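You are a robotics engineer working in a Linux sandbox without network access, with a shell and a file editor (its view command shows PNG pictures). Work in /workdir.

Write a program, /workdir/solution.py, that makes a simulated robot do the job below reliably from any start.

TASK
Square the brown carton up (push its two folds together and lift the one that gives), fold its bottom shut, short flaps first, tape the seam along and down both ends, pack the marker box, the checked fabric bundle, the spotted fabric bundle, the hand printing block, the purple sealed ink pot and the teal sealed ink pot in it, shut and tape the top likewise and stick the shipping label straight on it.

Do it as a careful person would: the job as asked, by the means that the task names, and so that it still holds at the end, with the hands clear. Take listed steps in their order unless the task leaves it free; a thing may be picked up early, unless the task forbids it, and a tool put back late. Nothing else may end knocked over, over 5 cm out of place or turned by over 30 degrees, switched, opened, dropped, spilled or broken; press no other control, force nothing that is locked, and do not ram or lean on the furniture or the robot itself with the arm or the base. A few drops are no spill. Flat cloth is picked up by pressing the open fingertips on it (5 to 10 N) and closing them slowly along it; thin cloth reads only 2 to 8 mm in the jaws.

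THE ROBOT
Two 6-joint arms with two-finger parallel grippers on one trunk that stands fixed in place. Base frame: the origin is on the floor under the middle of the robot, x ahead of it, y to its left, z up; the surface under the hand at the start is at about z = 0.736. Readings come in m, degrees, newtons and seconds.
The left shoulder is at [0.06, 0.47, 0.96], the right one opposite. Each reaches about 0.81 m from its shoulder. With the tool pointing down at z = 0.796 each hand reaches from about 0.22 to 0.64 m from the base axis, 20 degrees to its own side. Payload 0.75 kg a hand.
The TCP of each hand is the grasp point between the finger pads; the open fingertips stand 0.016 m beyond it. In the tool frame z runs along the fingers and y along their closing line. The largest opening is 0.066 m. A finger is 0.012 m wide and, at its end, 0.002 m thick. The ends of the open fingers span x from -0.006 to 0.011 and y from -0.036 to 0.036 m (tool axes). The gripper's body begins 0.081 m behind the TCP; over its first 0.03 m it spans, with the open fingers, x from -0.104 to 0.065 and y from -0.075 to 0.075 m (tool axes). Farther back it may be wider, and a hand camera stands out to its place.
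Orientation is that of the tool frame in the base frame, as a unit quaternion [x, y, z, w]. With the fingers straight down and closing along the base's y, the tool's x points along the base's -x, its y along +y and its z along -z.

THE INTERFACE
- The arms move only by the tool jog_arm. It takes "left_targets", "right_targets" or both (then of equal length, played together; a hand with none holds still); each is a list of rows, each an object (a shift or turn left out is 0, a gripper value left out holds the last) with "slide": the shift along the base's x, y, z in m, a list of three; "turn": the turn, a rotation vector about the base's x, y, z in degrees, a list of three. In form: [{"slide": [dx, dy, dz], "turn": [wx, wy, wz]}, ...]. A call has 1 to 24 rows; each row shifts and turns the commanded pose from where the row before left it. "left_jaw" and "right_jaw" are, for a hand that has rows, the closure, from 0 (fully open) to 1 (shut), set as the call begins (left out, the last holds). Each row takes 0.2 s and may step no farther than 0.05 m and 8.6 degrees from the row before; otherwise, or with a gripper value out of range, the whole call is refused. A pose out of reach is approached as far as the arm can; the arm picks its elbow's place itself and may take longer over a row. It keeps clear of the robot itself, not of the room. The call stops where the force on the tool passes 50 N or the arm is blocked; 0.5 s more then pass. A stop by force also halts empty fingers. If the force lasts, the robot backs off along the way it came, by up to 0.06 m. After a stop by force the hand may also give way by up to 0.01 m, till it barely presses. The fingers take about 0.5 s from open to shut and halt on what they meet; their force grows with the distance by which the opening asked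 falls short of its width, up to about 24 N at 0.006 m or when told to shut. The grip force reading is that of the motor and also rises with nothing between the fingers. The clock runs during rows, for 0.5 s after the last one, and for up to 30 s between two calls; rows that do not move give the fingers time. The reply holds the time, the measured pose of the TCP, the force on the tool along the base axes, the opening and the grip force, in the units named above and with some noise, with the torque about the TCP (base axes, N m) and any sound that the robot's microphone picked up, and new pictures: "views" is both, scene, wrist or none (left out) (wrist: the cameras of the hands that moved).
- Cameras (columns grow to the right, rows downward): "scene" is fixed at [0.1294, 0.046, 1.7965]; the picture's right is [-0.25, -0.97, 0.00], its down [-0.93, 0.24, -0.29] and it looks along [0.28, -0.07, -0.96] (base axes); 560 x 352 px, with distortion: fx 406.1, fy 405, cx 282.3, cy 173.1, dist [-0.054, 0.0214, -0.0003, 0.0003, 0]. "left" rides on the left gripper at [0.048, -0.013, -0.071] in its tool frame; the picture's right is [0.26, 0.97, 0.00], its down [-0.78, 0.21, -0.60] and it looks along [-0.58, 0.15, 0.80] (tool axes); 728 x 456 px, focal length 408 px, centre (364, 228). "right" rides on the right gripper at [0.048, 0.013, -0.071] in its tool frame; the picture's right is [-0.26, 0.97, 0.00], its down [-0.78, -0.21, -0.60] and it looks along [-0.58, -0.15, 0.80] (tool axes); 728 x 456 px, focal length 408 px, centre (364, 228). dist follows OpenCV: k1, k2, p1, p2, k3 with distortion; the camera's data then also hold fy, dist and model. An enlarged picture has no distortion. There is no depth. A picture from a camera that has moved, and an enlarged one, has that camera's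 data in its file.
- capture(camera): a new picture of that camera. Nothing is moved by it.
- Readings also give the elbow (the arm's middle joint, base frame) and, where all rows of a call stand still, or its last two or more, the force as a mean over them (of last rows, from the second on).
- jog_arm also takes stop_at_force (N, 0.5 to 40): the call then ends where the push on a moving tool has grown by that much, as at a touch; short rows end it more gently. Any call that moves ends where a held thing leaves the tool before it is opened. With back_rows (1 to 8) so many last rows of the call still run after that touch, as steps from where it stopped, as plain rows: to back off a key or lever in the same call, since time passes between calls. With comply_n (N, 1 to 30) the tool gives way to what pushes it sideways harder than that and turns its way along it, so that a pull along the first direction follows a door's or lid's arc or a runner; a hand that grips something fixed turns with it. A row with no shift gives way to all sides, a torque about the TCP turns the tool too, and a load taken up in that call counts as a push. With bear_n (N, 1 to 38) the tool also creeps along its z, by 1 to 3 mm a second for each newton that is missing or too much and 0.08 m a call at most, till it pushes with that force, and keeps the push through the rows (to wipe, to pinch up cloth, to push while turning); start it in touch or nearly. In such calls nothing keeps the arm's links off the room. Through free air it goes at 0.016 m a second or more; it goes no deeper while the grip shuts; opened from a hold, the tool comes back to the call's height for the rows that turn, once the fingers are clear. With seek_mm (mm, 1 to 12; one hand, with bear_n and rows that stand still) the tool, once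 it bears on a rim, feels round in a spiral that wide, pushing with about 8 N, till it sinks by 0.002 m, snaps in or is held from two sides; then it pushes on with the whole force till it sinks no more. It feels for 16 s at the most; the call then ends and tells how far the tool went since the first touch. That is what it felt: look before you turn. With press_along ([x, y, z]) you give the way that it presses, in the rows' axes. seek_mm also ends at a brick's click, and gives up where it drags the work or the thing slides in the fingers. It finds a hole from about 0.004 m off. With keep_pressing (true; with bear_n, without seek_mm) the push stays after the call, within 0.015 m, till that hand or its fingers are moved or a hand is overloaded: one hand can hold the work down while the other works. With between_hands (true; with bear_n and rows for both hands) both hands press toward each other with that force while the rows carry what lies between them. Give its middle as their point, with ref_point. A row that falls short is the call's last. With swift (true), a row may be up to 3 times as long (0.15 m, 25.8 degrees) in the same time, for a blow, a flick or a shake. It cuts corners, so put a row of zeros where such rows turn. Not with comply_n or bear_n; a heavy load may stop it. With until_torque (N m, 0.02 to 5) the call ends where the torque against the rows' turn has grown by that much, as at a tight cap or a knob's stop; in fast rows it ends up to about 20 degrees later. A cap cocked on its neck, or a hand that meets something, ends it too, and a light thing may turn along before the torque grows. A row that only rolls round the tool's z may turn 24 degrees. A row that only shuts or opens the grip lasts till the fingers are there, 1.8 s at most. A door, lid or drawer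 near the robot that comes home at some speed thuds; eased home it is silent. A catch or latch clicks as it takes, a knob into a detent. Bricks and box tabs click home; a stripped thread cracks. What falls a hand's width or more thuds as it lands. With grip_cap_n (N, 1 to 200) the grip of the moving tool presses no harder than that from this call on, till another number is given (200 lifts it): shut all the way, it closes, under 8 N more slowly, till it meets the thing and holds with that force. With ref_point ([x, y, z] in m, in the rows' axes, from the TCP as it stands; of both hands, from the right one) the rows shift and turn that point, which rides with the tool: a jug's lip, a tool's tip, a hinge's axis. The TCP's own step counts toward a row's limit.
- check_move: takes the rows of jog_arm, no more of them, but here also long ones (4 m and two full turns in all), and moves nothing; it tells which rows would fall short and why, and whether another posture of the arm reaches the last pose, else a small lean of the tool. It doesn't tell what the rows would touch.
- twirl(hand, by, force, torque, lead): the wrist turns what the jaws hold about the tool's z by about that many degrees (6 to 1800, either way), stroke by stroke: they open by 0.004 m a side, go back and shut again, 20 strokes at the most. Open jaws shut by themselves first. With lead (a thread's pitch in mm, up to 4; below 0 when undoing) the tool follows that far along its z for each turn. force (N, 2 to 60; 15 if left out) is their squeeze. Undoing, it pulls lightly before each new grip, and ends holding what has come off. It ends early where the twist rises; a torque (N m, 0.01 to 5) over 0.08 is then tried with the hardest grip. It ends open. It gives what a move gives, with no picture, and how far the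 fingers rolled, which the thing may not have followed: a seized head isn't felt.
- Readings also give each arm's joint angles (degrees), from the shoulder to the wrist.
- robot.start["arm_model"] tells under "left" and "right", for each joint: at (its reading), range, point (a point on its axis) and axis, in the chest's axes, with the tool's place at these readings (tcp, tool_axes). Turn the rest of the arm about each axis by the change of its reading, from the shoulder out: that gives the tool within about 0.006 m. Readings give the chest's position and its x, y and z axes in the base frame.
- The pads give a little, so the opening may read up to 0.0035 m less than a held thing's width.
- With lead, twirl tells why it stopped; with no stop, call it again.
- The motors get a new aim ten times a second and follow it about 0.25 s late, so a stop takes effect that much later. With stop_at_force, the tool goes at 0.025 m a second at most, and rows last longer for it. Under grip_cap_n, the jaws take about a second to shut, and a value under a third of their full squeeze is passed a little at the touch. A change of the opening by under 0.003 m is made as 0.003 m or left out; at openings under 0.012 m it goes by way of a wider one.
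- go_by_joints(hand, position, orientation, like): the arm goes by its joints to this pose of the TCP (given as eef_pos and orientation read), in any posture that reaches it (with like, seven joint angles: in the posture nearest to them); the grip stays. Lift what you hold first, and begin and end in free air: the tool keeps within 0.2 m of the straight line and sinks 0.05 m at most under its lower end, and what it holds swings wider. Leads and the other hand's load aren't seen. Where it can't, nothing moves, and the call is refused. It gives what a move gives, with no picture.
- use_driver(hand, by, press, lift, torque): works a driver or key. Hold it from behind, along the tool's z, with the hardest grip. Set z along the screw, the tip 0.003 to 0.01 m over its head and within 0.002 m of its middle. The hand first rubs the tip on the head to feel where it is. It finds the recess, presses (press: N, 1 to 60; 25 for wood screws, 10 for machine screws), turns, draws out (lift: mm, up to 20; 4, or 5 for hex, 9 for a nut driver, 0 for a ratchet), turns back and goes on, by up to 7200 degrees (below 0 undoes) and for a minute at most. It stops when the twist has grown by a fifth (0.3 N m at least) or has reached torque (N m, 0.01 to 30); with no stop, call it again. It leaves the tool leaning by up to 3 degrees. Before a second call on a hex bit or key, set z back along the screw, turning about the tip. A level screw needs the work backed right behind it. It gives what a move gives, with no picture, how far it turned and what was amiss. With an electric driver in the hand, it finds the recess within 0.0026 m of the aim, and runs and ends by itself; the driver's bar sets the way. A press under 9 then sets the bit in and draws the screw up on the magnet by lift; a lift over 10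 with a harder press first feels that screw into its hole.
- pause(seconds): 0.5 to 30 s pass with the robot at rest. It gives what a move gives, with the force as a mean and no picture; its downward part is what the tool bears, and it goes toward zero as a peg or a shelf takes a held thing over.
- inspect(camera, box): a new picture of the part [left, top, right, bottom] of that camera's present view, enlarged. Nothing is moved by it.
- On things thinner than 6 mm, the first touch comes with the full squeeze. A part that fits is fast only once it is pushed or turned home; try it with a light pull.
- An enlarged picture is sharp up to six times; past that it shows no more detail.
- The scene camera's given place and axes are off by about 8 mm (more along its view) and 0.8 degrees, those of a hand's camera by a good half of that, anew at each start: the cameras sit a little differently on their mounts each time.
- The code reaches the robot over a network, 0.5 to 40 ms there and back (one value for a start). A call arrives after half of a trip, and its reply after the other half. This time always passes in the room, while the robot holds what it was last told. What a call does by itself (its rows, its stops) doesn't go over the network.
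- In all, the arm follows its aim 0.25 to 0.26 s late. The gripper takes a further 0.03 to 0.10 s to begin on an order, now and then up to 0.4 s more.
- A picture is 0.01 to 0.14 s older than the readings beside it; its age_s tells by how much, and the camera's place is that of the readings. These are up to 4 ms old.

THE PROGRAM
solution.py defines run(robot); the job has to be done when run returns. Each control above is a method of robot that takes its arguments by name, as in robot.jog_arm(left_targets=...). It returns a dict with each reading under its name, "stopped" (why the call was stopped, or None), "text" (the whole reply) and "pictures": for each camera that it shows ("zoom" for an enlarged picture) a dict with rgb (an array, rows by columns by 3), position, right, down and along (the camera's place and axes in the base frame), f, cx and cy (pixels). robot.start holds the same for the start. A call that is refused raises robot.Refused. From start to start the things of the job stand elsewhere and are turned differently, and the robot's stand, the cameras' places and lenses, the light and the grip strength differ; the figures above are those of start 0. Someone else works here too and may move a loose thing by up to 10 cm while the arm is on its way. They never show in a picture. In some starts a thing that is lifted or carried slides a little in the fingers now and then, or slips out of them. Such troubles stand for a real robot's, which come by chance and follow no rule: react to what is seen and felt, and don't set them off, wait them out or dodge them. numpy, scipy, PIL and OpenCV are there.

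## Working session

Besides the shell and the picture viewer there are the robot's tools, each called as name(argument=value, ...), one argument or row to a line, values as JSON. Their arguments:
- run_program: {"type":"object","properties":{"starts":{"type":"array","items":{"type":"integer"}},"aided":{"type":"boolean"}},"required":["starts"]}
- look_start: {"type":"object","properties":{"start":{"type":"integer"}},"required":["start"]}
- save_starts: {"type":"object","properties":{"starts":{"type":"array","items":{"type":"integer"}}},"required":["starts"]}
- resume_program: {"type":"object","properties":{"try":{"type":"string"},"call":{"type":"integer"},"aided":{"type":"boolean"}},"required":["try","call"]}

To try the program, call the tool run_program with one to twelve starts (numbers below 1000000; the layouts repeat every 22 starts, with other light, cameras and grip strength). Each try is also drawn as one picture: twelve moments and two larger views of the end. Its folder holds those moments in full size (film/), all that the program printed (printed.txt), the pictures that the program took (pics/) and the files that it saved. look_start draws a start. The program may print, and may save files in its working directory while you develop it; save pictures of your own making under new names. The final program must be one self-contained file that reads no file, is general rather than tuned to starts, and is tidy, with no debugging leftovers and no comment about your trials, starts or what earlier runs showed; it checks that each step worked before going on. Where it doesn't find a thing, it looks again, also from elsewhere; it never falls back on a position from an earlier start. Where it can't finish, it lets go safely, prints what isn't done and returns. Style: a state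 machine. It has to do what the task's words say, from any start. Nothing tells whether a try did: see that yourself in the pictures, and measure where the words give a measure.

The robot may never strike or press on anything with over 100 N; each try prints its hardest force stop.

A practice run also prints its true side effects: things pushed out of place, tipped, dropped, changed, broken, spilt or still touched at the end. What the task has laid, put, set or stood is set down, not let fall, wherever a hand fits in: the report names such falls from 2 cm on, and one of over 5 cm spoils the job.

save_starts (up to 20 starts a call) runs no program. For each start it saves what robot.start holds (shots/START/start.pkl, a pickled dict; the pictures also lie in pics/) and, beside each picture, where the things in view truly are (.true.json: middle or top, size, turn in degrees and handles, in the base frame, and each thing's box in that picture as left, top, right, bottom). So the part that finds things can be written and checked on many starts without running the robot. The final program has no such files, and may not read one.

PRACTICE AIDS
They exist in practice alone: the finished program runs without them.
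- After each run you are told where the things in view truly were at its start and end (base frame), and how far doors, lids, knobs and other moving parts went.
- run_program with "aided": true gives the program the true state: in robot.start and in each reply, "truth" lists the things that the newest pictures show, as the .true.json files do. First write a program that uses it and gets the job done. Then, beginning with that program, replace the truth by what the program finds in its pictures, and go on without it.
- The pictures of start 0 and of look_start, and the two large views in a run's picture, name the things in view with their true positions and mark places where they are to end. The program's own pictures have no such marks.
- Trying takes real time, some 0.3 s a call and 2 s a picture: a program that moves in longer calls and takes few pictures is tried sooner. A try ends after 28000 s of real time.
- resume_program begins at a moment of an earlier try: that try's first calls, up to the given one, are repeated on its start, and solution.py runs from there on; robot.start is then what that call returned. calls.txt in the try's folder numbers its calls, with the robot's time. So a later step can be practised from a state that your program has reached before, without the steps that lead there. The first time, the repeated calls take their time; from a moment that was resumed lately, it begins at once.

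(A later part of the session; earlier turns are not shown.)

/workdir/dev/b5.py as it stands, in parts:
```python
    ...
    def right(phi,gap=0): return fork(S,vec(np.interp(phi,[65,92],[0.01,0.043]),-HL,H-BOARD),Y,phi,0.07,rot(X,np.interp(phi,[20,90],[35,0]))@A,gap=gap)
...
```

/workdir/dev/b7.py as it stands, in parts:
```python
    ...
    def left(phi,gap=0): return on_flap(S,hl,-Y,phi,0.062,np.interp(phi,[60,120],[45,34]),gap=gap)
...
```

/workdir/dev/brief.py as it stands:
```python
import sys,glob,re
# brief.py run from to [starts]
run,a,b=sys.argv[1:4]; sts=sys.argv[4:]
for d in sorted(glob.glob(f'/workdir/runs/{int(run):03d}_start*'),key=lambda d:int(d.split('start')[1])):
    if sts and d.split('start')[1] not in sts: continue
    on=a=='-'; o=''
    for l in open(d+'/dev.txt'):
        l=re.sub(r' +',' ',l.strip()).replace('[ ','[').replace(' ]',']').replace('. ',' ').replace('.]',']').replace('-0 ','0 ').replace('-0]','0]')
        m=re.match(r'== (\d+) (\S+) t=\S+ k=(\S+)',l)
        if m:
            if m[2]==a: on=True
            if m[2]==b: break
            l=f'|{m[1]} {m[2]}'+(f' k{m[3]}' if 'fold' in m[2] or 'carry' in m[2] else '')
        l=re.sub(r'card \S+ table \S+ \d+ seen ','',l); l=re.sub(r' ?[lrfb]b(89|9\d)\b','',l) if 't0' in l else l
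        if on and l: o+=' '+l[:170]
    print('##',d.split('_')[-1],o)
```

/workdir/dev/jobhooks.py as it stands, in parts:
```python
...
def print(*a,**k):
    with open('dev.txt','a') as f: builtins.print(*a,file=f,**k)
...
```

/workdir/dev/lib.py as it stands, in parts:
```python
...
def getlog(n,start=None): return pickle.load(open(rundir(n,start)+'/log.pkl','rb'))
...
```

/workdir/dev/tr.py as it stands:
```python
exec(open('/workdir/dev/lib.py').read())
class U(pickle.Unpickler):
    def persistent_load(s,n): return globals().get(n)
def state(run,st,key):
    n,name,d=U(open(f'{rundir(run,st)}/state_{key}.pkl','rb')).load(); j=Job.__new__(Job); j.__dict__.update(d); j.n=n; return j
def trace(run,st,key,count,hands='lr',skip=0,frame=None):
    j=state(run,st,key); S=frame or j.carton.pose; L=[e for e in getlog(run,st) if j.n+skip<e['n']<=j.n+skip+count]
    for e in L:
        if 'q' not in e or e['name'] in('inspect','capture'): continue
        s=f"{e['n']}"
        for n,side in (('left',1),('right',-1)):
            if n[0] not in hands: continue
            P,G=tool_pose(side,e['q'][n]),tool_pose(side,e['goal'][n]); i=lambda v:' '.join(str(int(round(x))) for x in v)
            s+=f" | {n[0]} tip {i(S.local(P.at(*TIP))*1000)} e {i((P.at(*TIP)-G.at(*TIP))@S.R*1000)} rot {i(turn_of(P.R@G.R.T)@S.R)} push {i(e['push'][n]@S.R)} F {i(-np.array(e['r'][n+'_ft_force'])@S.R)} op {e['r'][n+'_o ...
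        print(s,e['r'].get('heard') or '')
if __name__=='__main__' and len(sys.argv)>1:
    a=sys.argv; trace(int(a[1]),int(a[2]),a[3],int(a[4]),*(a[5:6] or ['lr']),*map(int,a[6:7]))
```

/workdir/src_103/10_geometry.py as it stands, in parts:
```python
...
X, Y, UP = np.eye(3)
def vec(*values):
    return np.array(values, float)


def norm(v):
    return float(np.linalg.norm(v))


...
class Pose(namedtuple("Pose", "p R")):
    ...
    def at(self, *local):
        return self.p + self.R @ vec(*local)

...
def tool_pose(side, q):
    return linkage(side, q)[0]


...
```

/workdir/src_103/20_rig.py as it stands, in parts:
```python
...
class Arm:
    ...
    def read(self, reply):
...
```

run_program(
  starts=[0,3,4,6,11,15,17,18],
  aided=true,
)

```text
start 0: the program ran to its end; ended at 174 s after 132 calls; force stops 1, the hardest at 51 N; side effects: kit carton left bottom is still touched; kit carton back bottom is still touched; picture: runs/104_start0/film.png
truly, at the start (base frame, m): brown carton middle [0.433, 0.046, 0.738], turned -90.0 degrees; marker box middle [0.609, 0.271, 0.746], turned -94.0 degrees; brown carton inside top [0.388, 0.047, 0.824], turned -90.0 degrees; checked fabric bundle middle [0.354, 0.337, 0.752], turned -85.0 degrees; spotted fabric bundle middle [0.499, 0.336, 0.752], turned -85.0 degrees; hand printing block middle [0.509, 0.236, 0.757], turned -82.0 degrees; sealed ink pot middle [0.329, 0.237, 0.756], turned -70.0 degrees; sealed ink pot middle [0.419, 0.237, 0.756], turned -70.0 degrees; shipping label middle [0.425, -0.494, 0.811], turned -90.0 degrees; brown carton back bottom flap middle [0.338, -0.123, 0.747], turned to 0.0 degrees (shut 90.0, open 0.0); brown carton front bottom flap middle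 [0.339, 0.047, 0.738], turned to 0.0 degrees (shut 90.0, open 0.0); brown carton left bottom flap middle [0.343, 0.082, 0.744], turned to 0.0 degrees (shut 90.0, open 0.0); brown carton back wall middle [0.432, -0.123, 0.747], turned to 178.0 degrees (shut 90.0, open 0.0); tissue paper pack middle [0.555, 0.531, 0.751], turned -88.0 degrees; brown carton left wall middle [0.433, 0.082, 0.744], turned to 2.0 degrees (shut 90.0, open 0.0); brown carton back top flap middle [0.526, -0.124, 0.747], turned to 0.0 degrees (shut 90.0, open 0.0)
truly, at the end (base frame, m): brown carton middle [0.333, -0.091, 0.898], turned -119.0 degrees; marker box middle [0.609, 0.271, 0.746], turned -94.0 degrees; brown carton inside top [0.415, -0.137, 0.926], turned -119.0 degrees; checked fabric bundle middle [0.354, 0.337, 0.752], turned -85.0 degrees; spotted fabric bundle middle [0.499, 0.336, 0.752], turned -85.0 degrees; hand printing block middle [0.509, 0.236, 0.757], turned -82.0 degrees; sealed ink pot middle [0.329, 0.237, 0.756], turned -70.0 degrees; sealed ink pot middle [0.419, 0.237, 0.756], turned -70.0 degrees; shipping label middle [0.425, -0.494, 0.811], turned -90.0 degrees; brown carton back bottom flap middle [0.521, -0.115, 0.96], turned to -4.5 degrees (shut 90.0, open 0.0); brown carton left bottom flap middle [0.49, -0.007, 0.97], turned to 10.3 degrees (shut 90.0, open 0.0); brown carton left wall middle [0.476, 0.008, 0.883], turned to 114.2 degrees (shut 90.0, open 0.0); brown carton back wall middle [0.503, -0.106, 0.869], turned to 65.8 degrees (shut 90.0, open 0.0); brown carton right bottom flap middle [0.374, -0.214, 0.971], turned to -1.3 degrees (shut 90.0, open 0.0); brown carton front bottom flap middle [0.348, -0.1, 0.99], turned to -0.1 degrees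 (shut 90.0, open 0.0); brown carton right wall middle [0.36, -0.205, 0.883], turned to 114.2 degrees (shut 90.0, open 0.0)
truly, parts that move: brown carton back bottom flap turns from 90 (shut) to 0 (open) degrees: 0 at the start, -8.9 to 1.5 on the way, -4.5 at the end; brown carton front bottom flap turns from 90 (shut) to 0 (open) degrees: 0 at the start, -0.1 to 0 on the way, -0.1 at the end; brown carton left bottom flap turns from 90 (shut) to 0 (open) degrees: 0 at the start, 0 to 11.2 on the way, 10.3 at the end; brown carton back wall turns from 90 (shut) to 0 (open) degrees: 178 at the start, 60.3 to 178 on the way, 65.8 at the end; brown carton left wall turns from 90 (shut) to 0 (open) degrees: 2 at the start, 2 to 119.7 on the way, 114.2 at the end; brown carton back top flap turns from 90 (shut) to 0 (open) degrees: 0 at the start, -0.9 to 0.6 on the way, 0.6 at the end; brown carton front top flap turns from 90 (shut) to 0 (open) degrees: 0 at the start, 0 to 0 on the way, 0 at the end; brown carton right wall turns from 90 (shut) to 0 (open) degrees: 2 at the start, 2 to 119.7 on the way, 114.2 at the end

start 3: the program ran to its end; ended at 128 s after 102 calls; force stops 0; side effects: none; picture: runs/104_start3/film.png
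truly, at the start (base frame, m): brown carton middle [0.456, 0.062, 0.742], turned -102.0 degrees; marker box middle [0.657, 0.293, 0.751], turned -104.0 degrees; brown carton inside top [0.412, 0.071, 0.829], turned -102.0 degrees; checked fabric bundle middle [0.325, 0.412, 0.757], turned -70.0 degrees; spotted fabric bundle middle [0.51, 0.44, 0.757], turned -100.0 degrees; hand printing block middle [0.497, 0.31, 0.762], turned -96.0 degrees; sealed ink pot middle [0.335, 0.31, 0.761], turned -51.0 degrees; sealed ink pot middle [0.427, 0.311, 0.761], turned -79.0 degrees; shipping label middle [0.462, -0.485, 0.816], turned -81.0 degrees; brown carton back bottom flap middle [0.33, -0.085, 0.752], turned to 0.0 degrees (shut 90.0, open 0.0); brown carton back wall middle [0.421, -0.104, 0.752], turned to 178.0 degrees (shut 90.0, open 0.0); brown carton front bottom flap middle [0.364, 0.081, 0.742], turned to 0.0 degrees (shut 90.0, open 0.0); brown carton left bottom flap middle [0.375, 0.115, 0.749], turned to 0.0 degrees (shut 90.0, open 0.0); brown carton left wall middle [0.463, 0.097, 0.749], turned to 2.0 degrees (shut 90.0, open 0.0); brown carton back top flap middle [0.513, -0.123, 0.752], turned to 0.0 degrees (shut 90.0, open 0.0); brown carton front top flap middle [0.548, 0.043, 0.742], turned to 0.0 degrees (shut 90.0, open 0.0)
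truly, at the end (base frame, m): brown carton middle [0.439, 0.104, 0.742], turned -88.0 degrees; marker box middle [0.657, 0.293, 0.751], turned -104.0 degrees; brown carton inside top [0.395, 0.102, 0.829], turned -88.0 degrees; checked fabric bundle middle [0.325, 0.412, 0.757], turned -70.0 degrees; spotted fabric bundle middle [0.51, 0.44, 0.757], turned -100.0 degrees; hand printing block middle [0.497, 0.31, 0.762], turned -96.0 degrees; sealed ink pot middle [0.335, 0.31, 0.761], turned -51.0 degrees; sealed ink pot middle [0.427, 0.311, 0.761], turned -79.0 degrees; shipping label middle [0.462, -0.485, 0.816], turned -81.0 degrees; brown carton back bottom flap middle [0.351, -0.055, 0.814], turned to 0.0 degrees (shut 90.0, open 0.0); brown carton right bottom flap middle [0.357, -0.098, 0.777], turned to 0.1 degrees (shut 90.0, open 0.0); brown carton back wall middle [0.445, -0.052, 0.814], turned to 156.4 degrees (shut 90.0, open 0.0); brown carton back top flap middle [0.539, -0.048, 0.814], turned to 0.0 degrees (shut 90.0, open 0.0); brown carton front bottom flap middle [0.346, 0.1, 0.742], turned to 0.1 degrees (shut 90.0, open 0.0); brown carton left bottom flap middle [0.348, 0.143, 0.78], turned to 0.2 degrees (shut 90.0, open 0.0); red tape gun middle [0.559, -0.278, 0.77], turned 8.0 degrees
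truly, parts that move: brown carton back bottom flap turns from 90 (shut) to 0 (open) degrees: 0 at the start, 0 to 0 on the way, 0 at the end; brown carton back wall turns from 90 (shut) to 0 (open) degrees: 178 at the start, 87.2 to 178 on the way, 156.4 at the end; brown carton front bottom flap turns from 90 (shut) to 0 (open) degrees: 0 at the start, 0 to 0.1 on the way, 0.1 at the end; brown carton left bottom flap turns from 90 (shut) to 0 (open) degrees: 0 at the start, 0 to 0.2 on the way, 0.2 at the end; brown carton left wall turns from 90 (shut) to 0 (open) degrees: 2 at the start, 2 to 92.8 on the way, 23.6 at the end; brown carton back top flap turns from 90 (shut) to 0 (open) degrees: 0 at the start, 0 to 0 on the way, 0 at the end; brown carton front top flap turns from 90 (shut) to 0 (open) degrees: 0 at the start, 0 to 0 on the way, 0 at the end; brown carton right top flap turns from 90 (shut) to 0 (open) degrees: -0 at the start, -0 to -0 on the way, 0 at the end

start 4: the program ran to its end; ended at 128 s after 100 calls; force stops 0; side effects: none; picture: runs/104_start4/film.png
truly, at the start (base frame, m): brown carton middle [0.362, 0.085, 0.733], turned -79.0 degrees; marker box middle [0.574, 0.275, 0.741], turned -74.0 degrees; brown carton inside top [0.318, 0.076, 0.82], turned -79.0 degrees; checked fabric bundle middle [0.327, 0.349, 0.747], turned -76.0 degrees; spotted fabric bundle middle [0.5, 0.399, 0.747], turned -63.0 degrees; hand printing block middle [0.457, 0.276, 0.753], turned -64.0 degrees; sealed ink pot middle [0.289, 0.257, 0.752], turned -59.0 degrees; sealed ink pot middle [0.383, 0.287, 0.752], turned -81.0 degrees; shipping label middle [0.523, -0.508, 0.807], turned -67.0 degrees; brown carton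 back wall middle [0.396, -0.082, 0.743], turned to 178.0 degrees (shut 90.0, open 0.0); brown carton back bottom flap middle [0.304, -0.1, 0.743], turned to 0.0 degrees (shut 90.0, open 0.0); brown carton back top flap middle [0.488, -0.063, 0.743], turned to 0.0 degrees (shut 90.0, open 0.0); brown carton front bottom flap middle [0.27, 0.066, 0.733], turned to 0.0 degrees (shut 90.0, open 0.0); brown carton left wall middle [0.355, 0.119, 0.74], turned to 2.0 degrees (shut 90.0, open 0.0); brown carton left bottom flap middle [0.267, 0.101, 0.74], turned to 0.0 degrees (shut 90.0, open 0.0); brown carton front top flap middle [0.454, 0.103, 0.733], turned to 0.0 degrees (shut 90.0, open 0.0)
truly, at the end (base frame, m): brown carton middle [0.445, 0.078, 0.733], turned -90.0 degrees; marker box middle [0.574, 0.275, 0.741], turned -74.0 degrees; brown carton inside top [0.4, 0.078, 0.82], turned -90.0 degrees; checked fabric bundle middle [0.327, 0.349, 0.747], turned -76.0 degrees; spotted fabric bundle middle [0.5, 0.399, 0.747], turned -63.0 degrees; hand printing block middle [0.457, 0.276, 0.753], turned -64.0 degrees; sealed ink pot middle [0.289, 0.257, 0.752], turned -59.0 degrees; sealed ink pot middle [0.383, 0.287, 0.752], turned -81.0 degrees; shipping label middle [0.523, -0.508, 0.807], turned -67.0 degrees; brown carton back bottom flap middle [0.351, -0.076, 0.81], turned to 0.0 degrees (shut 90.0, open 0.0); brown carton right bottom flap middle [0.355, -0.12, 0.77], turned to 0.0 degrees (shut 90.0, open 0.0); brown carton back wall middle [0.445, -0.076, 0.81], turned to 154.6 degrees (shut 90.0, open 0.0); brown carton back top flap middle [0.539, -0.076, 0.81], turned to 0.0 degrees (shut 90.0, open 0.0); brown carton front bottom flap middle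 [0.351, 0.078, 0.733], turned to 0.0 degrees (shut 90.0, open 0.0); brown carton left bottom flap middle [0.355, 0.122, 0.773], turned to 0.2 degrees (shut 90.0, open 0.0); brown carton left wall middle [0.445, 0.122, 0.773], turned to 25.4 degrees (shut 90.0, open 0.0)
truly, parts that move: brown carton back wall turns from 90 (shut) to 0 (open) degrees: 178 at the start, 88.2 to 178 on the way, 154.6 at the end; brown carton back bottom flap turns from 90 (shut) to 0 (open) degrees: 0 at the start, 0 to 0 on the way, 0 at the end; brown carton back top flap turns from 90 (shut) to 0 (open) degrees: 0 at the start, 0 to 0 on the way, 0 at the end; brown carton front bottom flap turns from 90 (shut) to 0 (open) degrees: 0 at the start, 0 to 0 on the way, 0 at the end; brown carton left wall turns from 90 (shut) to 0 (open) degrees: 2 at the start, 2 to 91.8 on the way, 25.4 at the end; brown carton left bottom flap turns from 90 (shut) to 0 (open) degrees: 0 at the start, 0 to 0.2 on the way, 0.2 at the end; brown carton front top flap turns from 90 (shut) to 0 (open) degrees: 0 at the start, 0 to 0 on the way, -0 at the end; brown carton left top flap turns from 90 (shut) to 0 (open) degrees: 0 at the start, 0 to 0.2 on the way, 0.2 at the end

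start 6: the program ran to its end; ended at 167 s after 124 calls; force stops 0; side effects: kit carton left bottom is still touched; kit carton back bottom is still touched; kit carton front bottom is still touched; picture: runs/104_start6/film.png
truly, at the start (base frame, m): brown carton middle [0.458, 0.027, 0.739], turned -95.0 degrees; marker box middle [0.652, 0.235, 0.747], turned -99.0 degrees; brown carton inside top [0.413, 0.031, 0.825], turned -95.0 degrees; checked fabric bundle middle [0.404, 0.323, 0.753], turned -90.0 degrees; spotted fabric bundle middle [0.549, 0.31, 0.753], turned -90.0 degrees; hand printing block middle [0.55, 0.209, 0.758], turned -87.0 degrees; sealed ink pot middle [0.37, 0.226, 0.757], turned -75.0 degrees; sealed ink pot middle [0.46, 0.218, 0.757], turned -75.0 degrees; shipping label middle [0.404, -0.51, 0.812], turned -95.0 degrees; brown carton back bottom flap middle [0.349, -0.134, 0.748], turned to 0.0 degrees (shut 90.0, open 0.0); brown carton front bottom flap middle [0.364, 0.035, 0.739], turned to 0.0 degrees (shut 90.0, open 0.0); brown carton back wall middle [0.443, -0.142, 0.748], turned to 178.0 degrees (shut 90.0, open 0.0); brown carton left bottom flap middle [0.371, 0.07, 0.745], turned to 0.0 degrees (shut 90.0, open 0.0); brown carton left wall middle [0.461, 0.062, 0.745], turned to 2.0 degrees (shut 90.0, open 0.0); brown carton back top flap middle [0.536, -0.151, 0.748], turned to 0.0 degrees (shut 90.0, open 0.0); brown carton front top flap middle [0.551, 0.019, 0.739], turned to 0.0 degrees (shut 90.0, open 0.0)
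truly, at the end (base frame, m): brown carton middle [0.411, 0.011, 0.873], turned -93.0 degrees; marker box middle [0.652, 0.235, 0.747], turned -99.0 degrees; brown carton inside top [0.498, 0.007, 0.918], turned -93.0 degrees; checked fabric bundle middle [0.404, 0.323, 0.753], turned -90.0 degrees; spotted fabric bundle middle [0.549, 0.31, 0.753], turned -90.0 degrees; hand printing block middle [0.55, 0.209, 0.758], turned -87.0 degrees; sealed ink pot middle [0.37, 0.226, 0.757], turned -75.0 degrees; sealed ink pot middle [0.46, 0.218, 0.757], turned -75.0 degrees; shipping label middle [0.404, -0.51, 0.812], turned -95.0 degrees; brown carton left bottom flap middle [0.462, 0.058, 0.963], turned to 4.0 degrees (shut 90.0, open 0.0); brown carton back bottom flap middle [0.502, -0.134, 0.967], turned to 0.4 degrees (shut 90.0, open 0.0); brown carton right bottom flap middle [0.449, -0.183, 0.963], turned to -1.3 degrees (shut 90.0, open 0.0); brown carton front bottom flap middle [0.41, 0.011, 0.967], turned to -2.0 degrees (shut 90.0, open 0.0); brown carton left wall middle [0.464, 0.059, 0.873], turned to 33.7 degrees (shut 90.0, open 0.0); brown carton back wall middle [0.503, -0.134, 0.873], turned to 146.3 degrees (shut 90.0, open 0.0); brown carton right wall middle [0.45, -0.182, 0.873], turned to 33.7 degrees (shut 90.0, open 0.0)
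truly, parts that move: brown carton back bottom flap turns from 90 (shut) to 0 (open) degrees: 0 at the start, -9.9 to 0.5 on the way, 0.4 at the end; brown carton front bottom flap turns from 90 (shut) to 0 (open) degrees: 0 at the start, -2 to 0 on the way, -2 at the end; brown carton back wall turns from 90 (shut) to 0 (open) degrees: 178 at the start, 87.8 to 178 on the way, 146.3 at the end; brown carton left bottom flap turns from 90 (shut) to 0 (open) degrees: 0 at the start, 0 to 4 on the way, 4 at the end; brown carton left wall turns from 90 (shut) to 0 (open) degrees: 2 at the start, 2 to 92.2 on the way, 33.7 at the end; brown carton back top flap turns from 90 (shut) to 0 (open) degrees: 0 at the start, -0.8 to 0.7 on the way, 0 at the end; brown carton front top flap turns from 90 (shut) to 0 (open) degrees: 0 at the start, 0 to 0 on the way, 0 at the end; brown carton right top flap turns from 90 (shut) to 0 (open) degrees: -0 at the start, -0 to 1.1 on the way, 1.1 at the end

start 11: the program ran to its end; ended at 107 s after 89 calls; force stops 0; side effects: kit carton is still touched; kit carton right is still touched; picture: runs/104_start11/film.png
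truly, at the start (base frame, m): brown carton middle [0.414, 0.019, 0.733], turned -104.0 degrees; marker box middle [0.624, 0.175, 0.742], turned -88.0 degrees; brown carton inside top [0.371, 0.029, 0.82], turned -104.0 degrees; checked fabric bundle middle [0.386, 0.355, 0.748], turned -107.0 degrees; spotted fabric bundle middle [0.548, 0.316, 0.748], turned -99.0 degrees; hand printing block middle [0.506, 0.201, 0.753], turned -91.0 degrees; sealed ink pot middle [0.353, 0.21, 0.752], turned -74.0 degrees; sealed ink pot middle [0.435, 0.206, 0.752], turned -84.0 degrees; shipping label middle [0.339, -0.547, 0.807], turned -104.0 degrees; brown carton back bottom flap middle [0.282, -0.123, 0.743], turned to 0.0 degrees (shut 90.0, open 0.0); brown carton back wall middle [0.373, -0.146, 0.743], turned to 178.0 degrees (shut 90.0, open 0.0); brown carton front bottom flap middle [0.323, 0.041, 0.733], turned to 0.0 degrees (shut 90.0, open 0.0); brown carton back top flap middle [0.464, -0.169, 0.743], turned to 0.0 degrees (shut 90.0, open 0.0); brown carton left bottom flap middle [0.336, 0.075, 0.74], turned to 0.0 degrees (shut 90.0, open 0.0); brown carton left wall middle [0.423, 0.053, 0.74], turned to 2.0 degrees (shut 90.0, open 0.0); brown carton front top flap middle [0.505, -0.004, 0.733], turned to 0.0 degrees (shut 90.0, open 0.0)
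truly, at the end (base frame, m): brown carton middle [0.451, -0.007, 0.734], turned -91.0 degrees; marker box middle [0.624, 0.175, 0.742], turned -88.0 degrees; brown carton inside top [0.407, -0.006, 0.821], turned -91.0 degrees; checked fabric bundle middle [0.386, 0.355, 0.748], turned -107.0 degrees; spotted fabric bundle middle [0.548, 0.316, 0.748], turned -99.0 degrees; hand printing block middle [0.506, 0.201, 0.753], turned -91.0 degrees; sealed ink pot middle [0.353, 0.21, 0.752], turned -74.0 degrees; sealed ink pot middle [0.435, 0.206, 0.752], turned -84.0 degrees; shipping label middle [0.339, -0.547, 0.807], turned -104.0 degrees; brown carton left wall middle [0.452, 0.028, 0.741], turned to 2.0 degrees (shut 90.0, open 0.0); brown carton back wall middle [0.448, -0.177, 0.745], turned to 178.0 degrees (shut 90.0, open 0.0); brown carton left top flap middle [0.542, 0.026, 0.741], turned to 0.0 degrees (shut 90.0, open 0.0); brown carton left bottom flap middle [0.362, 0.03, 0.741], turned to 0.0 degrees (shut 90.0, open 0.0); brown carton back top flap middle [0.542, -0.179, 0.744], turned to 0.0 degrees (shut 90.0, open 0.0); brown carton front top flap middle [0.545, -0.009, 0.734], turned to 0.0 degrees (shut 90.0, open 0.0); brown carton back bottom flap middle [0.354, -0.175, 0.745], turned to 0.0 degrees (shut 90.0, open 0.0)
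truly, parts that move: brown carton back bottom flap turns from 90 (shut) to 0 (open) degrees: 0 at the start, 0 to 0 on the way, 0 at the end; brown carton back wall turns from 90 (shut) to 0 (open) degrees: 178 at the start, 178 to 178 on the way, 178 at the end; brown carton front bottom flap turns from 90 (shut) to 0 (open) degrees: 0 at the start, 0 to 0 on the way, 0 at the end; brown carton back top flap turns from 90 (shut) to 0 (open) degrees: 0 at the start, 0 to 0 on the way, 0 at the end; brown carton left bottom flap turns from 90 (shut) to 0 (open) degrees: 0 at the start, 0 to 0 on the way, 0 at the end; brown carton left wall turns from 90 (shut) to 0 (open) degrees: 2 at the start, 2 to 2 on the way, 2 at the end; brown carton front top flap turns from 90 (shut) to 0 (open) degrees: 0 at the start, 0 to 0 on the way, 0 at the end; brown carton right top flap turns from 90 (shut) to 0 (open) degrees: -0 at the start, -0 to -0 on the way, -0 at the end

start 15: the program ran to its end; ended at 163 s after 121 calls; force stops 0; side effects: kit carton left bottom is still touched; kit carton back bottom is still touched; kit carton front bottom is still touched; picture: runs/104_start15/film.png
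truly, at the start (base frame, m): brown carton middle [0.468, 0.003, 0.737], turned -96.0 degrees; marker box middle [0.664, 0.209, 0.745], turned -100.0 degrees; brown carton inside top [0.423, 0.007, 0.823], turned -96.0 degrees; checked fabric bundle middle [0.417, 0.299, 0.751], turned -91.0 degrees; spotted fabric bundle middle [0.561, 0.285, 0.751], turned -91.0 degrees; hand printing block middle [0.561, 0.184, 0.756], turned -88.0 degrees; sealed ink pot middle [0.382, 0.202, 0.755], turned -76.0 degrees; sealed ink pot middle [0.472, 0.193, 0.755], turned -76.0 degrees; shipping label middle [0.41, -0.534, 0.81], turned -96.0 degrees; brown carton back bottom flap middle [0.358, -0.157, 0.747], turned to 0.0 degrees (shut 90.0, open 0.0); brown carton front bottom flap middle [0.374, 0.012, 0.737], turned to 0.0 degrees (shut 90.0, open 0.0); brown carton left bottom flap middle [0.382, 0.046, 0.744], turned to 0.0 degrees (shut 90.0, open 0.0); brown carton back wall middle [0.451, -0.166, 0.747], turned to 178.0 degrees (shut 90.0, open 0.0); brown carton left wall middle [0.471, 0.038, 0.744], turned to 2.0 degrees (shut 90.0, open 0.0); brown carton back top flap middle [0.545, -0.176, 0.747], turned to 0.0 degrees (shut 90.0, open 0.0); brown carton front top flap middle [0.561, -0.007, 0.737], turned to 0.0 degrees (shut 90.0, open 0.0)
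truly, at the end (base frame, m): brown carton middle [0.363, -0.104, 0.884], turned -136.0 degrees; marker box middle [0.664, 0.209, 0.745], turned -100.0 degrees; brown carton inside top [0.425, -0.169, 0.921], turned -136.0 degrees; checked fabric bundle middle [0.417, 0.299, 0.751], turned -91.0 degrees; spotted fabric bundle middle [0.561, 0.285, 0.751], turned -91.0 degrees; hand printing block middle [0.561, 0.184, 0.756], turned -88.0 degrees; sealed ink pot middle [0.382, 0.202, 0.755], turned -76.0 degrees; sealed ink pot middle [0.472, 0.193, 0.755], turned -76.0 degrees; shipping label middle [0.41, -0.534, 0.81], turned -96.0 degrees; brown carton back bottom flap middle [0.532, -0.172, 0.964], turned to -4.0 degrees (shut 90.0, open 0.0); brown carton left bottom flap middle [0.534, -0.06, 0.967], turned to 7.1 degrees (shut 90.0, open 0.0); brown carton left wall middle [0.531, -0.049, 0.878], turned to 116.0 degrees (shut 90.0, open 0.0); brown carton back wall middle [0.524, -0.165, 0.871], turned to 64.0 degrees (shut 90.0, open 0.0); brown carton right bottom flap middle [0.361, -0.225, 0.967], turned to -1.4 degrees (shut 90.0, open 0.0); brown carton front bottom flap middle [0.368, -0.109, 0.977], turned to -0.3 degrees (shut 90.0, open 0.0); brown carton right wall middle [0.357, -0.219, 0.877], turned to 116.0 degrees (shut 90.0, open 0.0)
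truly, parts that move: brown carton back bottom flap turns from 90 (shut) to 0 (open) degrees: 0 at the start, -8.2 to 1 on the way, -4 at the end; brown carton front bottom flap turns from 90 (shut) to 0 (open) degrees: 0 at the start, -0.3 to 0 on the way, -0.3 at the end; brown carton left bottom flap turns from 90 (shut) to 0 (open) degrees: 0 at the start, 0 to 7.1 on the way, 7.1 at the end; brown carton back wall turns from 90 (shut) to 0 (open) degrees: 178 at the start, 64 to 178 on the way, 64 at the end; brown carton left wall turns from 90 (shut) to 0 (open) degrees: 2 at the start, 2 to 116 on the way, 116 at the end; brown carton back top flap turns from 90 (shut) to 0 (open) degrees: 0 at the start, -0.7 to 0.3 on the way, 0.3 at the end; brown carton front top flap turns from 90 (shut) to 0 (open) degrees: 0 at the start, 0 to 0 on the way, 0 at the end; brown carton right top flap turns from 90 (shut) to 0 (open) degrees: -0 at the start, -0 to 1 on the way, 1 at the end

start 17: the program ran to its end; ended at 162 s after 119 calls; force stops 0; side effects: kit carton left bottom is still touched; kit carton back bottom is still touched; kit carton front bottom is still touched; picture: runs/104_start17/film.png
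truly, at the start (base frame, m): brown carton middle [0.421, -0.04, 0.736], turned -84.0 degrees; marker box middle [0.666, 0.229, 0.744], turned -85.0 degrees; brown carton inside top [0.377, -0.045, 0.823], turned -84.0 degrees; checked fabric bundle middle [0.398, 0.3, 0.75], turned -62.0 degrees; spotted fabric bundle middle [0.549, 0.275, 0.75], turned -67.0 degrees; hand printing block middle [0.58, 0.154, 0.756], turned -113.0 degrees; sealed ink pot middle [0.391, 0.181, 0.755], turned -66.0 degrees; sealed ink pot middle [0.472, 0.196, 0.755], turned -102.0 degrees; shipping label middle [0.41, -0.586, 0.809], turned -67.0 degrees; brown carton front bottom flap middle [0.328, -0.051, 0.736], turned to 0.0 degrees (shut 90.0, open 0.0); brown carton left bottom flap middle [0.328, -0.015, 0.743], turned to 0.0 degrees (shut 90.0, open 0.0); brown carton back bottom flap middle [0.347, -0.22, 0.746], turned to 0.0 degrees (shut 90.0, open 0.0); brown carton left wall middle [0.418, -0.005, 0.743], turned to 2.0 degrees (shut 90.0, open 0.0); brown carton back wall middle [0.44, -0.209, 0.746], turned to 178.0 degrees (shut 90.0, open 0.0); brown carton left top flap middle [0.507, 0.004, 0.743], turned to 0.0 degrees (shut 90.0, open 0.0); brown carton front top flap middle [0.515, -0.03, 0.736], turned to 0.0 degrees (shut 90.0, open 0.0)
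truly, at the end (base frame, m): brown carton middle [0.324, -0.127, 0.88], turned -105.0 degrees; marker box middle [0.666, 0.229, 0.744], turned -85.0 degrees; brown carton inside top [0.41, -0.149, 0.921], turned -105.0 degrees; checked fabric bundle middle [0.398, 0.3, 0.75], turned -62.0 degrees; spotted fabric bundle middle [0.549, 0.275, 0.75], turned -67.0 degrees; hand printing block middle [0.58, 0.154, 0.756], turned -113.0 degrees; sealed ink pot middle [0.391, 0.181, 0.755], turned -66.0 degrees; sealed ink pot middle [0.472, 0.196, 0.755], turned -102.0 degrees; shipping label middle [0.41, -0.586, 0.809], turned -67.0 degrees; brown carton back bottom flap middle [0.497, -0.163, 0.966], turned to 1.4 degrees (shut 90.0, open 0.0); brown carton left bottom flap middle [0.443, -0.031, 0.964], turned to 5.9 degrees (shut 90.0, open 0.0); brown carton right bottom flap middle [0.382, -0.264, 0.969], turned to -1.4 degrees (shut 90.0, open 0.0); brown carton left wall middle [0.44, -0.028, 0.874], turned to 92.3 degrees (shut 90.0, open 0.0); brown carton back wall middle [0.493, -0.164, 0.872], turned to 87.7 degrees (shut 90.0, open 0.0); brown carton front bottom flap middle [0.327, -0.125, 0.974], turned to -2.7 degrees (shut 90.0, open 0.0); brown carton right wall middle [0.378, -0.263, 0.879], turned to 92.3 degrees (shut 90.0, open 0.0)
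truly, parts that move: brown carton front bottom flap turns from 90 (shut) to 0 (open) degrees: 0 at the start, -2.7 to 0 on the way, -2.7 at the end; brown carton left bottom flap turns from 90 (shut) to 0 (open) degrees: 0 at the start, 0 to 5.9 on the way, 5.9 at the end; brown carton back bottom flap turns from 90 (shut) to 0 (open) degrees: 0 at the start, -12 to 2.1 on the way, 1.4 at the end; brown carton left wall turns from 90 (shut) to 0 (open) degrees: 2 at the start, 2 to 92.3 on the way, 92.3 at the end; brown carton back wall turns from 90 (shut) to 0 (open) degrees: 178 at the start, 87.7 to 178 on the way, 87.7 at the end; brown carton left top flap turns from 90 (shut) to 0 (open) degrees: 0 at the start, 0 to 0.1 on the way, 0.1 at the end; brown carton front top flap turns from 90 (shut) to 0 (open) degrees: 0 at the start, 0 to 0.3 on the way, 0.3 at the end; brown carton back top flap turns from 90 (shut) to 0 (open) degrees: 0 at the start, -1 to 0.7 on the way, 0.7 at the end

start 18: the program ran to its end; ended at 165 s after 120 calls; force stops 0; side effects: kit carton left bottom is still touched; kit carton back bottom is still touched; kit carton front bottom is still touched; kit carton right bottom is still touched; picture: runs/104_start18/film.png
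truly, at the start (base frame, m): brown carton middle [0.445, 0.008, 0.736], turned -95.0 degrees; marker box middle [0.64, 0.216, 0.744], turned -99.0 degrees; brown carton inside top [0.401, 0.012, 0.822], turned -95.0 degrees; checked fabric bundle middle [0.392, 0.304, 0.75], turned -90.0 degrees; spotted fabric bundle middle [0.536, 0.291, 0.75], turned -90.0 degrees; hand printing block middle [0.537, 0.191, 0.755], turned -87.0 degrees; sealed ink pot middle [0.358, 0.207, 0.754], turned -75.0 degrees; sealed ink pot middle [0.448, 0.199, 0.754], turned -75.0 degrees; shipping label middle [0.39, -0.529, 0.809], turned -95.0 degrees; brown carton back bottom flap middle [0.336, -0.152, 0.745], turned to 0.0 degrees (shut 90.0, open 0.0); brown carton front bottom flap middle [0.352, 0.017, 0.736], turned to 0.0 degrees (shut 90.0, open 0.0); brown carton left bottom flap middle [0.359, 0.052, 0.742], turned to 0.0 degrees (shut 90.0, open 0.0); brown carton back wall middle [0.429, -0.161, 0.745], turned to 178.0 degrees (shut 90.0, open 0.0); brown carton left wall middle [0.448, 0.043, 0.742], turned to 2.0 degrees (shut 90.0, open 0.0); brown carton back top flap middle [0.523, -0.169, 0.745], turned to 0.0 degrees (shut 90.0, open 0.0); brown carton front top flap middle [0.539, 0.0, 0.736], turned to 0.0 degrees (shut 90.0, open 0.0)
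truly, at the end (base frame, m): brown carton middle [0.399, 0.024, 0.874], turned -93.0 degrees; marker box middle [0.64, 0.216, 0.744], turned -99.0 degrees; brown carton inside top [0.487, 0.019, 0.914], turned -93.0 degrees; checked fabric bundle middle [0.392, 0.304, 0.75], turned -90.0 degrees; spotted fabric bundle middle [0.536, 0.291, 0.75], turned -90.0 degrees; hand printing block middle [0.537, 0.195, 0.755], turned -87.0 degrees; sealed ink pot middle [0.358, 0.207, 0.754], turned -75.0 degrees; sealed ink pot middle [0.448, 0.199, 0.754], turned -75.0 degrees; shipping label middle [0.39, -0.529, 0.809], turned -95.0 degrees; brown carton left bottom flap middle [0.452, 0.069, 0.961], turned to 2.7 degrees (shut 90.0, open 0.0); brown carton right bottom flap middle [0.436, -0.172, 0.961], turned to -2.4 degrees (shut 90.0, open 0.0); brown carton front bottom flap middle [0.402, 0.024, 0.967], turned to -1.0 degrees (shut 90.0, open 0.0); brown carton back bottom flap middle [0.488, -0.125, 0.963], turned to 0.3 degrees (shut 90.0, open 0.0); brown carton left wall middle [0.45, 0.07, 0.871], turned to 31.6 degrees (shut 90.0, open 0.0); brown carton right wall middle [0.434, -0.171, 0.872], turned to 31.6 degrees (shut 90.0, open 0.0); brown carton back wall middle [0.484, -0.125, 0.869], turned to 148.4 degrees (shut 90.0, open 0.0)
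truly, parts that move: brown carton back bottom flap turns from 90 (shut) to 0 (open) degrees: 0 at the start, -9.4 to 0.7 on the way, 0.3 at the end; brown carton front bottom flap turns from 90 (shut) to 0 (open) degrees: 0 at the start, -1 to 0 on the way, -1 at the end; brown carton left bottom flap turns from 90 (shut) to 0 (open) degrees: 0 at the start, 0 to 2.7 on the way, 2.7 at the end; brown carton back wall turns from 90 (shut) to 0 (open) degrees: 178 at the start, 88.2 to 178 on the way, 148.4 at the end; brown carton left wall turns from 90 (shut) to 0 (open) degrees: 2 at the start, 2 to 91.8 on the way, 31.6 at the end; brown carton back top flap turns from 90 (shut) to 0 (open) degrees: 0 at the start, -1.7 to 1 on the way, 0.4 at the end; brown carton front top flap turns from 90 (shut) to 0 (open) degrees: 0 at the start, 0 to 0 on the way, 0 at the end; brown carton right wall turns from 90 (shut) to 0 (open) degrees: 2 at the start, 2 to 91.8 on the way, 31.6 at the end
```

```bash
cd /workdir && python3 dev/brief.py 104 line_up end; python3 dev/tr.py 104 11 square_up 14 | cut -c1-170
```

```text
## start0  |58 line_up [0.565 -0.04] 0 th 2/None err [-3 0 0] -0.5 t0 cc [-0.1 -0.3 0] table seen 0.7363 felt 0.7369 0.7360 edge 0.247 -0 |73 square_up [0.578 -0.017] 1 th 25/None err [-3 -1 0] -0.1 t0 |95 stand_up cc [0 -0.1 0] [0.425 -0.005] -4 th 38/38 err [1 -1 -2] -0.4 t91 |110 push_square [0.412 -0.084] -14 th 95/95 err [-2 -1 -7] -0.4 t92 lb4 |119 fold_left k1.10 131 STOPPED stopped in row 1 (left hand): the force on the tool passed its limit at 51 N (the readings are from fold_left: stopped in row 1 (left hand): the force on the tool passed its limit at 51 N (the readings are from after the stop); the commanded pose is now the measured one bb-4 lb10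 end 132
## start3  |58 line_up [0.572 -0.051] -12 th 2/None err [1 -1 1] -0.5 t0 cc [0.6 -0.3 -0.1] table seen 0.7408 felt 0.7398 0.7421 edge 0.276 4 |74 square_up [0.58 0.029] 2 th 22/None err [3 -1 1] -0.0 t0 |97 stand_up 101 NOTE right hand out of reach, approached as far as the arm can: row 4 (row 4: the arm would meet the robot's body; short by 0.026 m and 1.0 degrees) stand_up: a pose was out of reach end 102
## start4  |58 line_up [0.506 0.03] 12 th 2/None err [-6 0 -1] 0.8 t0 cc [0.2 0.7 0] table seen 0.7302 felt 0.7297 0.7294 edge 0.246 6 |74 square_up [0.574 0.004] 1 th 29/None err [-8 -1 -2] 0.6 t0 |95 stand_up 99 NOTE right hand out of reach, approached as far as the arm can: row 5 (row 5: the arm would meet the robot's body; short by 0.013 m and 0.0 degrees) stand_up: a pose was out of reach end 100
## start6  |58 line_up [0.579 -0.067] -5 th 2/None err [-7 1 -5] 0.4 t0 cc [0.6 -0.1 -0.2] table seen 0.7327 felt 0.7330 0.7339 edge 0.267 -5 |75 square_up [0.578 -0.035] 1 th 26/None err [-7 2 -4] 0.1 t0 |99 stand_up cc [0.2 0.1 -0.1] [0.428 -0.025] -4 th 36/36 err [-3 1 -5] -0.4 t91 |116 push_square [0.452 -0.063] -1 th 33/34 err [-6 -2 -4] 1.8 t90 lb4 push_square: the carton is not square lb4 end 124
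## start11  |58 line_up [0.527 -0.09] -13 th 2/None err [0 5 1] 0.8 t0 cc [0.8 -0.5 0.2] table seen 0.7318 felt 0.7326 0.7332 edge 0.261 -5 |76 square_up square_up: the folds do not give end 89
## start15  |58 line_up [0.594 -0.095] -5 th 2/None err [-1 -1 1] 0.9 t0 cc [0.6 2.7 -0.1] table seen 0.7367 felt 0.7356 0.7363 edge 0.285 -6 |75 square_up [0.578 -0.068] 1 th 25/None err [-1 0 1] 0.3 t0 |98 stand_up cc [-0.1 0.1 0.2] [0.423 -0.054] -4 th 37/37 err [2 0 -2] 0.0 t91 |113 push_square [0.414 -0.131] -14 th 89/91 err [3 0 -5] 0.7 t91 |119 fold_left k1.10 fold_left: the left hand cannot reach [0.51 -0.02 0.98] bb-4 lb7 end 121
## start17  |58 line_up [0.565 -0.111] 7 th 2/None err [0 -2 -1] 0.5 t0 cc [0.2 1.8 -0.1] table seen 0.7330 felt 0.7322 0.7328 edge 0.281 -6 |75 square_up [0.576 -0.081] 2 th 25/None err [1 -2 -2] -0.1 t0 |97 stand_up cc [0.1 0 0] [0.426 -0.075] -5 th 37/37 err [4 -3 -4] -0.9 t91 |112 push_square [0.411 -0.149] -16 th 93/92 err [2 -4 -11] -0.7 t93 lb6 fb-3 |118 fold_left k1.10 fold_left: the left hand cannot reach [0.51 -0.03 0.98] lb6 fb-3 end 119
## start18  |58 line_up [0.573 -0.086] -5 th 2/None err [0 2 -1] 0.1 t0 cc [0.3 1 0] table seen 0.7336 felt 0.7332 0.7333 edge 0.261 -4 |74 square_up [0.576 -0.049] 1 th 22/None err [0 2 -1] 0.5 t0 |95 stand_up cc [0.1 -0.4 0.1] [0.43 -0.021] -4 th 32/33 err [3 -3 -1] 1.2 t90 |112 push_square [0.442 -0.052] -3 th 34/32 err [-2 -3 -5] 0.5 t93 lb3 push_square: the carton is not square lb3 end 120
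77 | l tip 3 161 117 e -1 1 1 rot 0 0 0 push 0 0 0 F 7 7 16 op 66.0 | r tip 8 -185 36 e 0 0 0 rot 0 0 0 push 0 0 0 F 7 -6 11 op 66.0 
78 | l tip 5 157 116 e 0 2 1 rot 0 0 0 push 0 0 0 F -3 -7 -13 op 66.0 | r tip 8 -181 38 e 0 0 1 rot 0 0 0 push 0 0 0 F -3 5 -9 op 66.0 
79 | l tip 5 157 115 e 0 1 -1 rot 0 0 0 push 0 -6 -1 F -4 -10 -6 op 66.0 | r tip 8 -181 38 e 0 0 1 rot 0 0 0 push 0 6 1 F -2 8 0 op 66.0 
80 | l tip 5 156 114 e 1 1 -2 rot 0 0 0 push 0 -13 -3 F -6 -11 3 op 66.0 | r tip 8 -181 38 e -1 0 1 rot 0 0 0 push 0 13 3 F 0 18 -2 op 66.0 
81 | l tip 5 156 114 e 1 0 -1 rot 0 0 0 push 0 -18 -4 F -3 -21 -9 op 66.0 | r tip 8 -181 38 e -1 0 1 rot 0 0 0 push 0 18 4 F -1 25 -4 op 66.0 
82 | l tip 7 156 115 e -1 0 -1 rot 0 0 0 push 0 -18 -4 F 6 -9 16 op 66.0 | r tip 15 -181 38 e -2 0 2 rot 0 0 0 push 0 18 4 F 8 14 11 op 66.0 
83 | l tip 8 157 115 e -3 1 0 rot 0 0 0 push 0 -18 -4 F 9 -10 16 op 66.0 | r tip 22 -179 38 e 0 1 1 rot 0 0 0 push 0 18 4 F 8 13 13 op 66.0 
84 | l tip 10 158 117 e -6 2 1 rot 0 0 -1 push 0 -18 -4 F 10 -9 16 op 66.0 | r tip 29 -178 38 e 0 1 1 rot 0 0 0 push 0 18 4 F 5 11 16 op 66.0 
85 | l tip 22 159 115 e -5 2 -1 rot 0 0 0 push 0 -16 -4 F 9 -8 15 op 66.0 | r tip 36 -179 38 e -1 0 0 rot 0 0 0 push 0 16 4 F 8 10 14 op 66.0 
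86 | l tip 34 159 115 e -4 4 -1 rot 0 0 -1 push 0 -13 -3 F 9 -6 14 op 66.0 | r tip 41 -180 37 e -2 -1 0 rot 0 0 0 push 0 13 3 F 9 7 13 op 66.0 
87 | l tip 47 159 115 e -3 4 0 rot 0 0 0 push 0 -10 -2 F 7 -4 16 op 66.0 | r tip 48 -182 36 e -1 -3 -2 rot 0 0 1 push 0 10 2 F 8 6 14 op 66.0 
88 | l tip 5 155 116 e 0 0 0 rot 0 0 0 push 0 -5 -1 F -4 -12 -14 op 66.0 | r tip 9 -182 37 e 1 -1 0 rot 0 0 0 push 0 5 1 F -3 10 -7 op 66.0 
```

```bash
cd /workdir && cat > tmp/e5.py <<'E'
exec(open('/workdir/dev/cv.py').read())
for run,sts in ((104,(0,3,4,6,11,15,17,18)),(102,(11,13))):
  for st in sts:
    j=state(run,st,'square_up'); L=[e for e in getlog(run,st) if j.n<e['n']<=j.n+16 and 'q' in e]
    tz=[t for e in getlog(run,st) for t in e['r'].get('truth') or [] if t['name']=='brown carton'][0]['foot_top_z'][0]
    o=f'{run} {st:2d} tab {(j.left.table-tz)*1000:.1f} {(j.right.table-tz)*1000:.1f}:'; k=0
    for e in L:
        f=norm(e['push']['left'])
        if f>5: k+=1
        if not 0<k<8: continue
        P=[tool_pose(a.side,e['q'][a.name]).at(*a.push_point)-j.crease_site*vec(1,1,0)-a.table*UP for a in j.rig.arms]
        w=[x['now'] if 'back' not in x['name'] else 180-x['now'] for x in e['r'].get('truth') or [] if x['name'].endswith('wall')]
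        if k in(1,3,4,5,6,7): o+=f" | {P[0][1]*1000:.0f},{P[0][2]*1000:.1f} {P[1][1]*1000:.0f},{P[1][2]*1000:.1f} {w[0] if w else -1:.0f}°"
    print(o)
E
python3 tmp/e5.py
```

```text
104  0 tab 0.9 -0.0: | 240,3.0 -170,6.5 2° | 239,3.4 -169,6.5 2° | 239,3.7 -169,13.3 4° | 240,3.8 -169,20.1 7° | 240,7.8 -167,26.9 10° | 240,18.2 -166,34.3 15°
104  3 tab -1.2 1.1: | 238,2.2 -169,5.7 2° | 238,2.5 -169,5.9 2° | 238,2.3 -169,10.0 3° | 238,3.5 -169,16.9 6° | 238,8.4 -168,24.7 10° | 237,17.7 -167,30.5 14°
104  4 tab -1.3 -1.6: | 239,3.4 -169,7.9 2° | 238,3.2 -169,8.0 2° | 238,2.8 -169,14.6 4° | 238,3.0 -168,20.0 6° | 238,7.3 -167,27.2 9° | 238,16.0 -166,33.9 14°
104  6 tab -4.0 -3.1: | 241,2.2 -168,6.6 2° | 240,2.6 -168,6.4 2° | 240,2.2 -167,13.8 4° | 240,2.0 -167,19.6 6° | 240,5.6 -166,27.6 10° | 239,17.0 -166,33.5 15°
104 11 tab 0.6 1.2: | 241,2.3 -169,6.0 2° | 240,2.7 -170,5.9 2° | 240,2.9 -169,13.1 2° | 241,2.9 -168,19.4 2° | 242,4.4 -167,25.4 2° | 242,14.7 -167,31.5 2°
104 15 tab 0.6 1.3: | 240,1.5 -171,6.7 2° | 239,1.6 -171,6.9 2° | 240,1.6 -170,14.7 5° | 240,1.6 -170,21.2 7° | 240,6.8 -169,28.6 11° | 239,15.8 -168,34.9 15°
104 17 tab -1.8 -1.2: | 238,3.1 -169,6.6 2° | 238,3.1 -169,6.8 2° | 239,2.9 -168,16.5 5° | 239,3.4 -168,20.8 7° | 238,7.8 -167,27.4 10° | 238,16.8 -166,32.8 14°
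104 18 tab -0.8 -0.7: | 239,3.3 -170,6.4 2° | 238,4.6 -170,6.8 2° | 239,3.2 -168,11.9 4° | 240,3.5 -167,19.6 6° | 240,7.6 -166,25.5 10° | 238,16.9 -167,32.0 14°
102 11 tab 0.7 1.5: | 240,2.1 -170,6.8 2° | 239,2.5 -170,6.6 2° | 240,2.6 -169,13.3 4° | 240,2.8 -168,18.1 6° | 240,7.0 -167,25.0 9° | 240,16.8 -167,31.9 14°
102 13 tab 0.4 -0.4: | 238,2.2 -170,6.3 2° | 238,2.5 -171,6.1 2° | 239,2.0 -169,13.0 4° | 240,2.1 -168,19.7 7° | 240,6.7 -167,26.7 10° | 238,17.0 -167,34.2 15°
```

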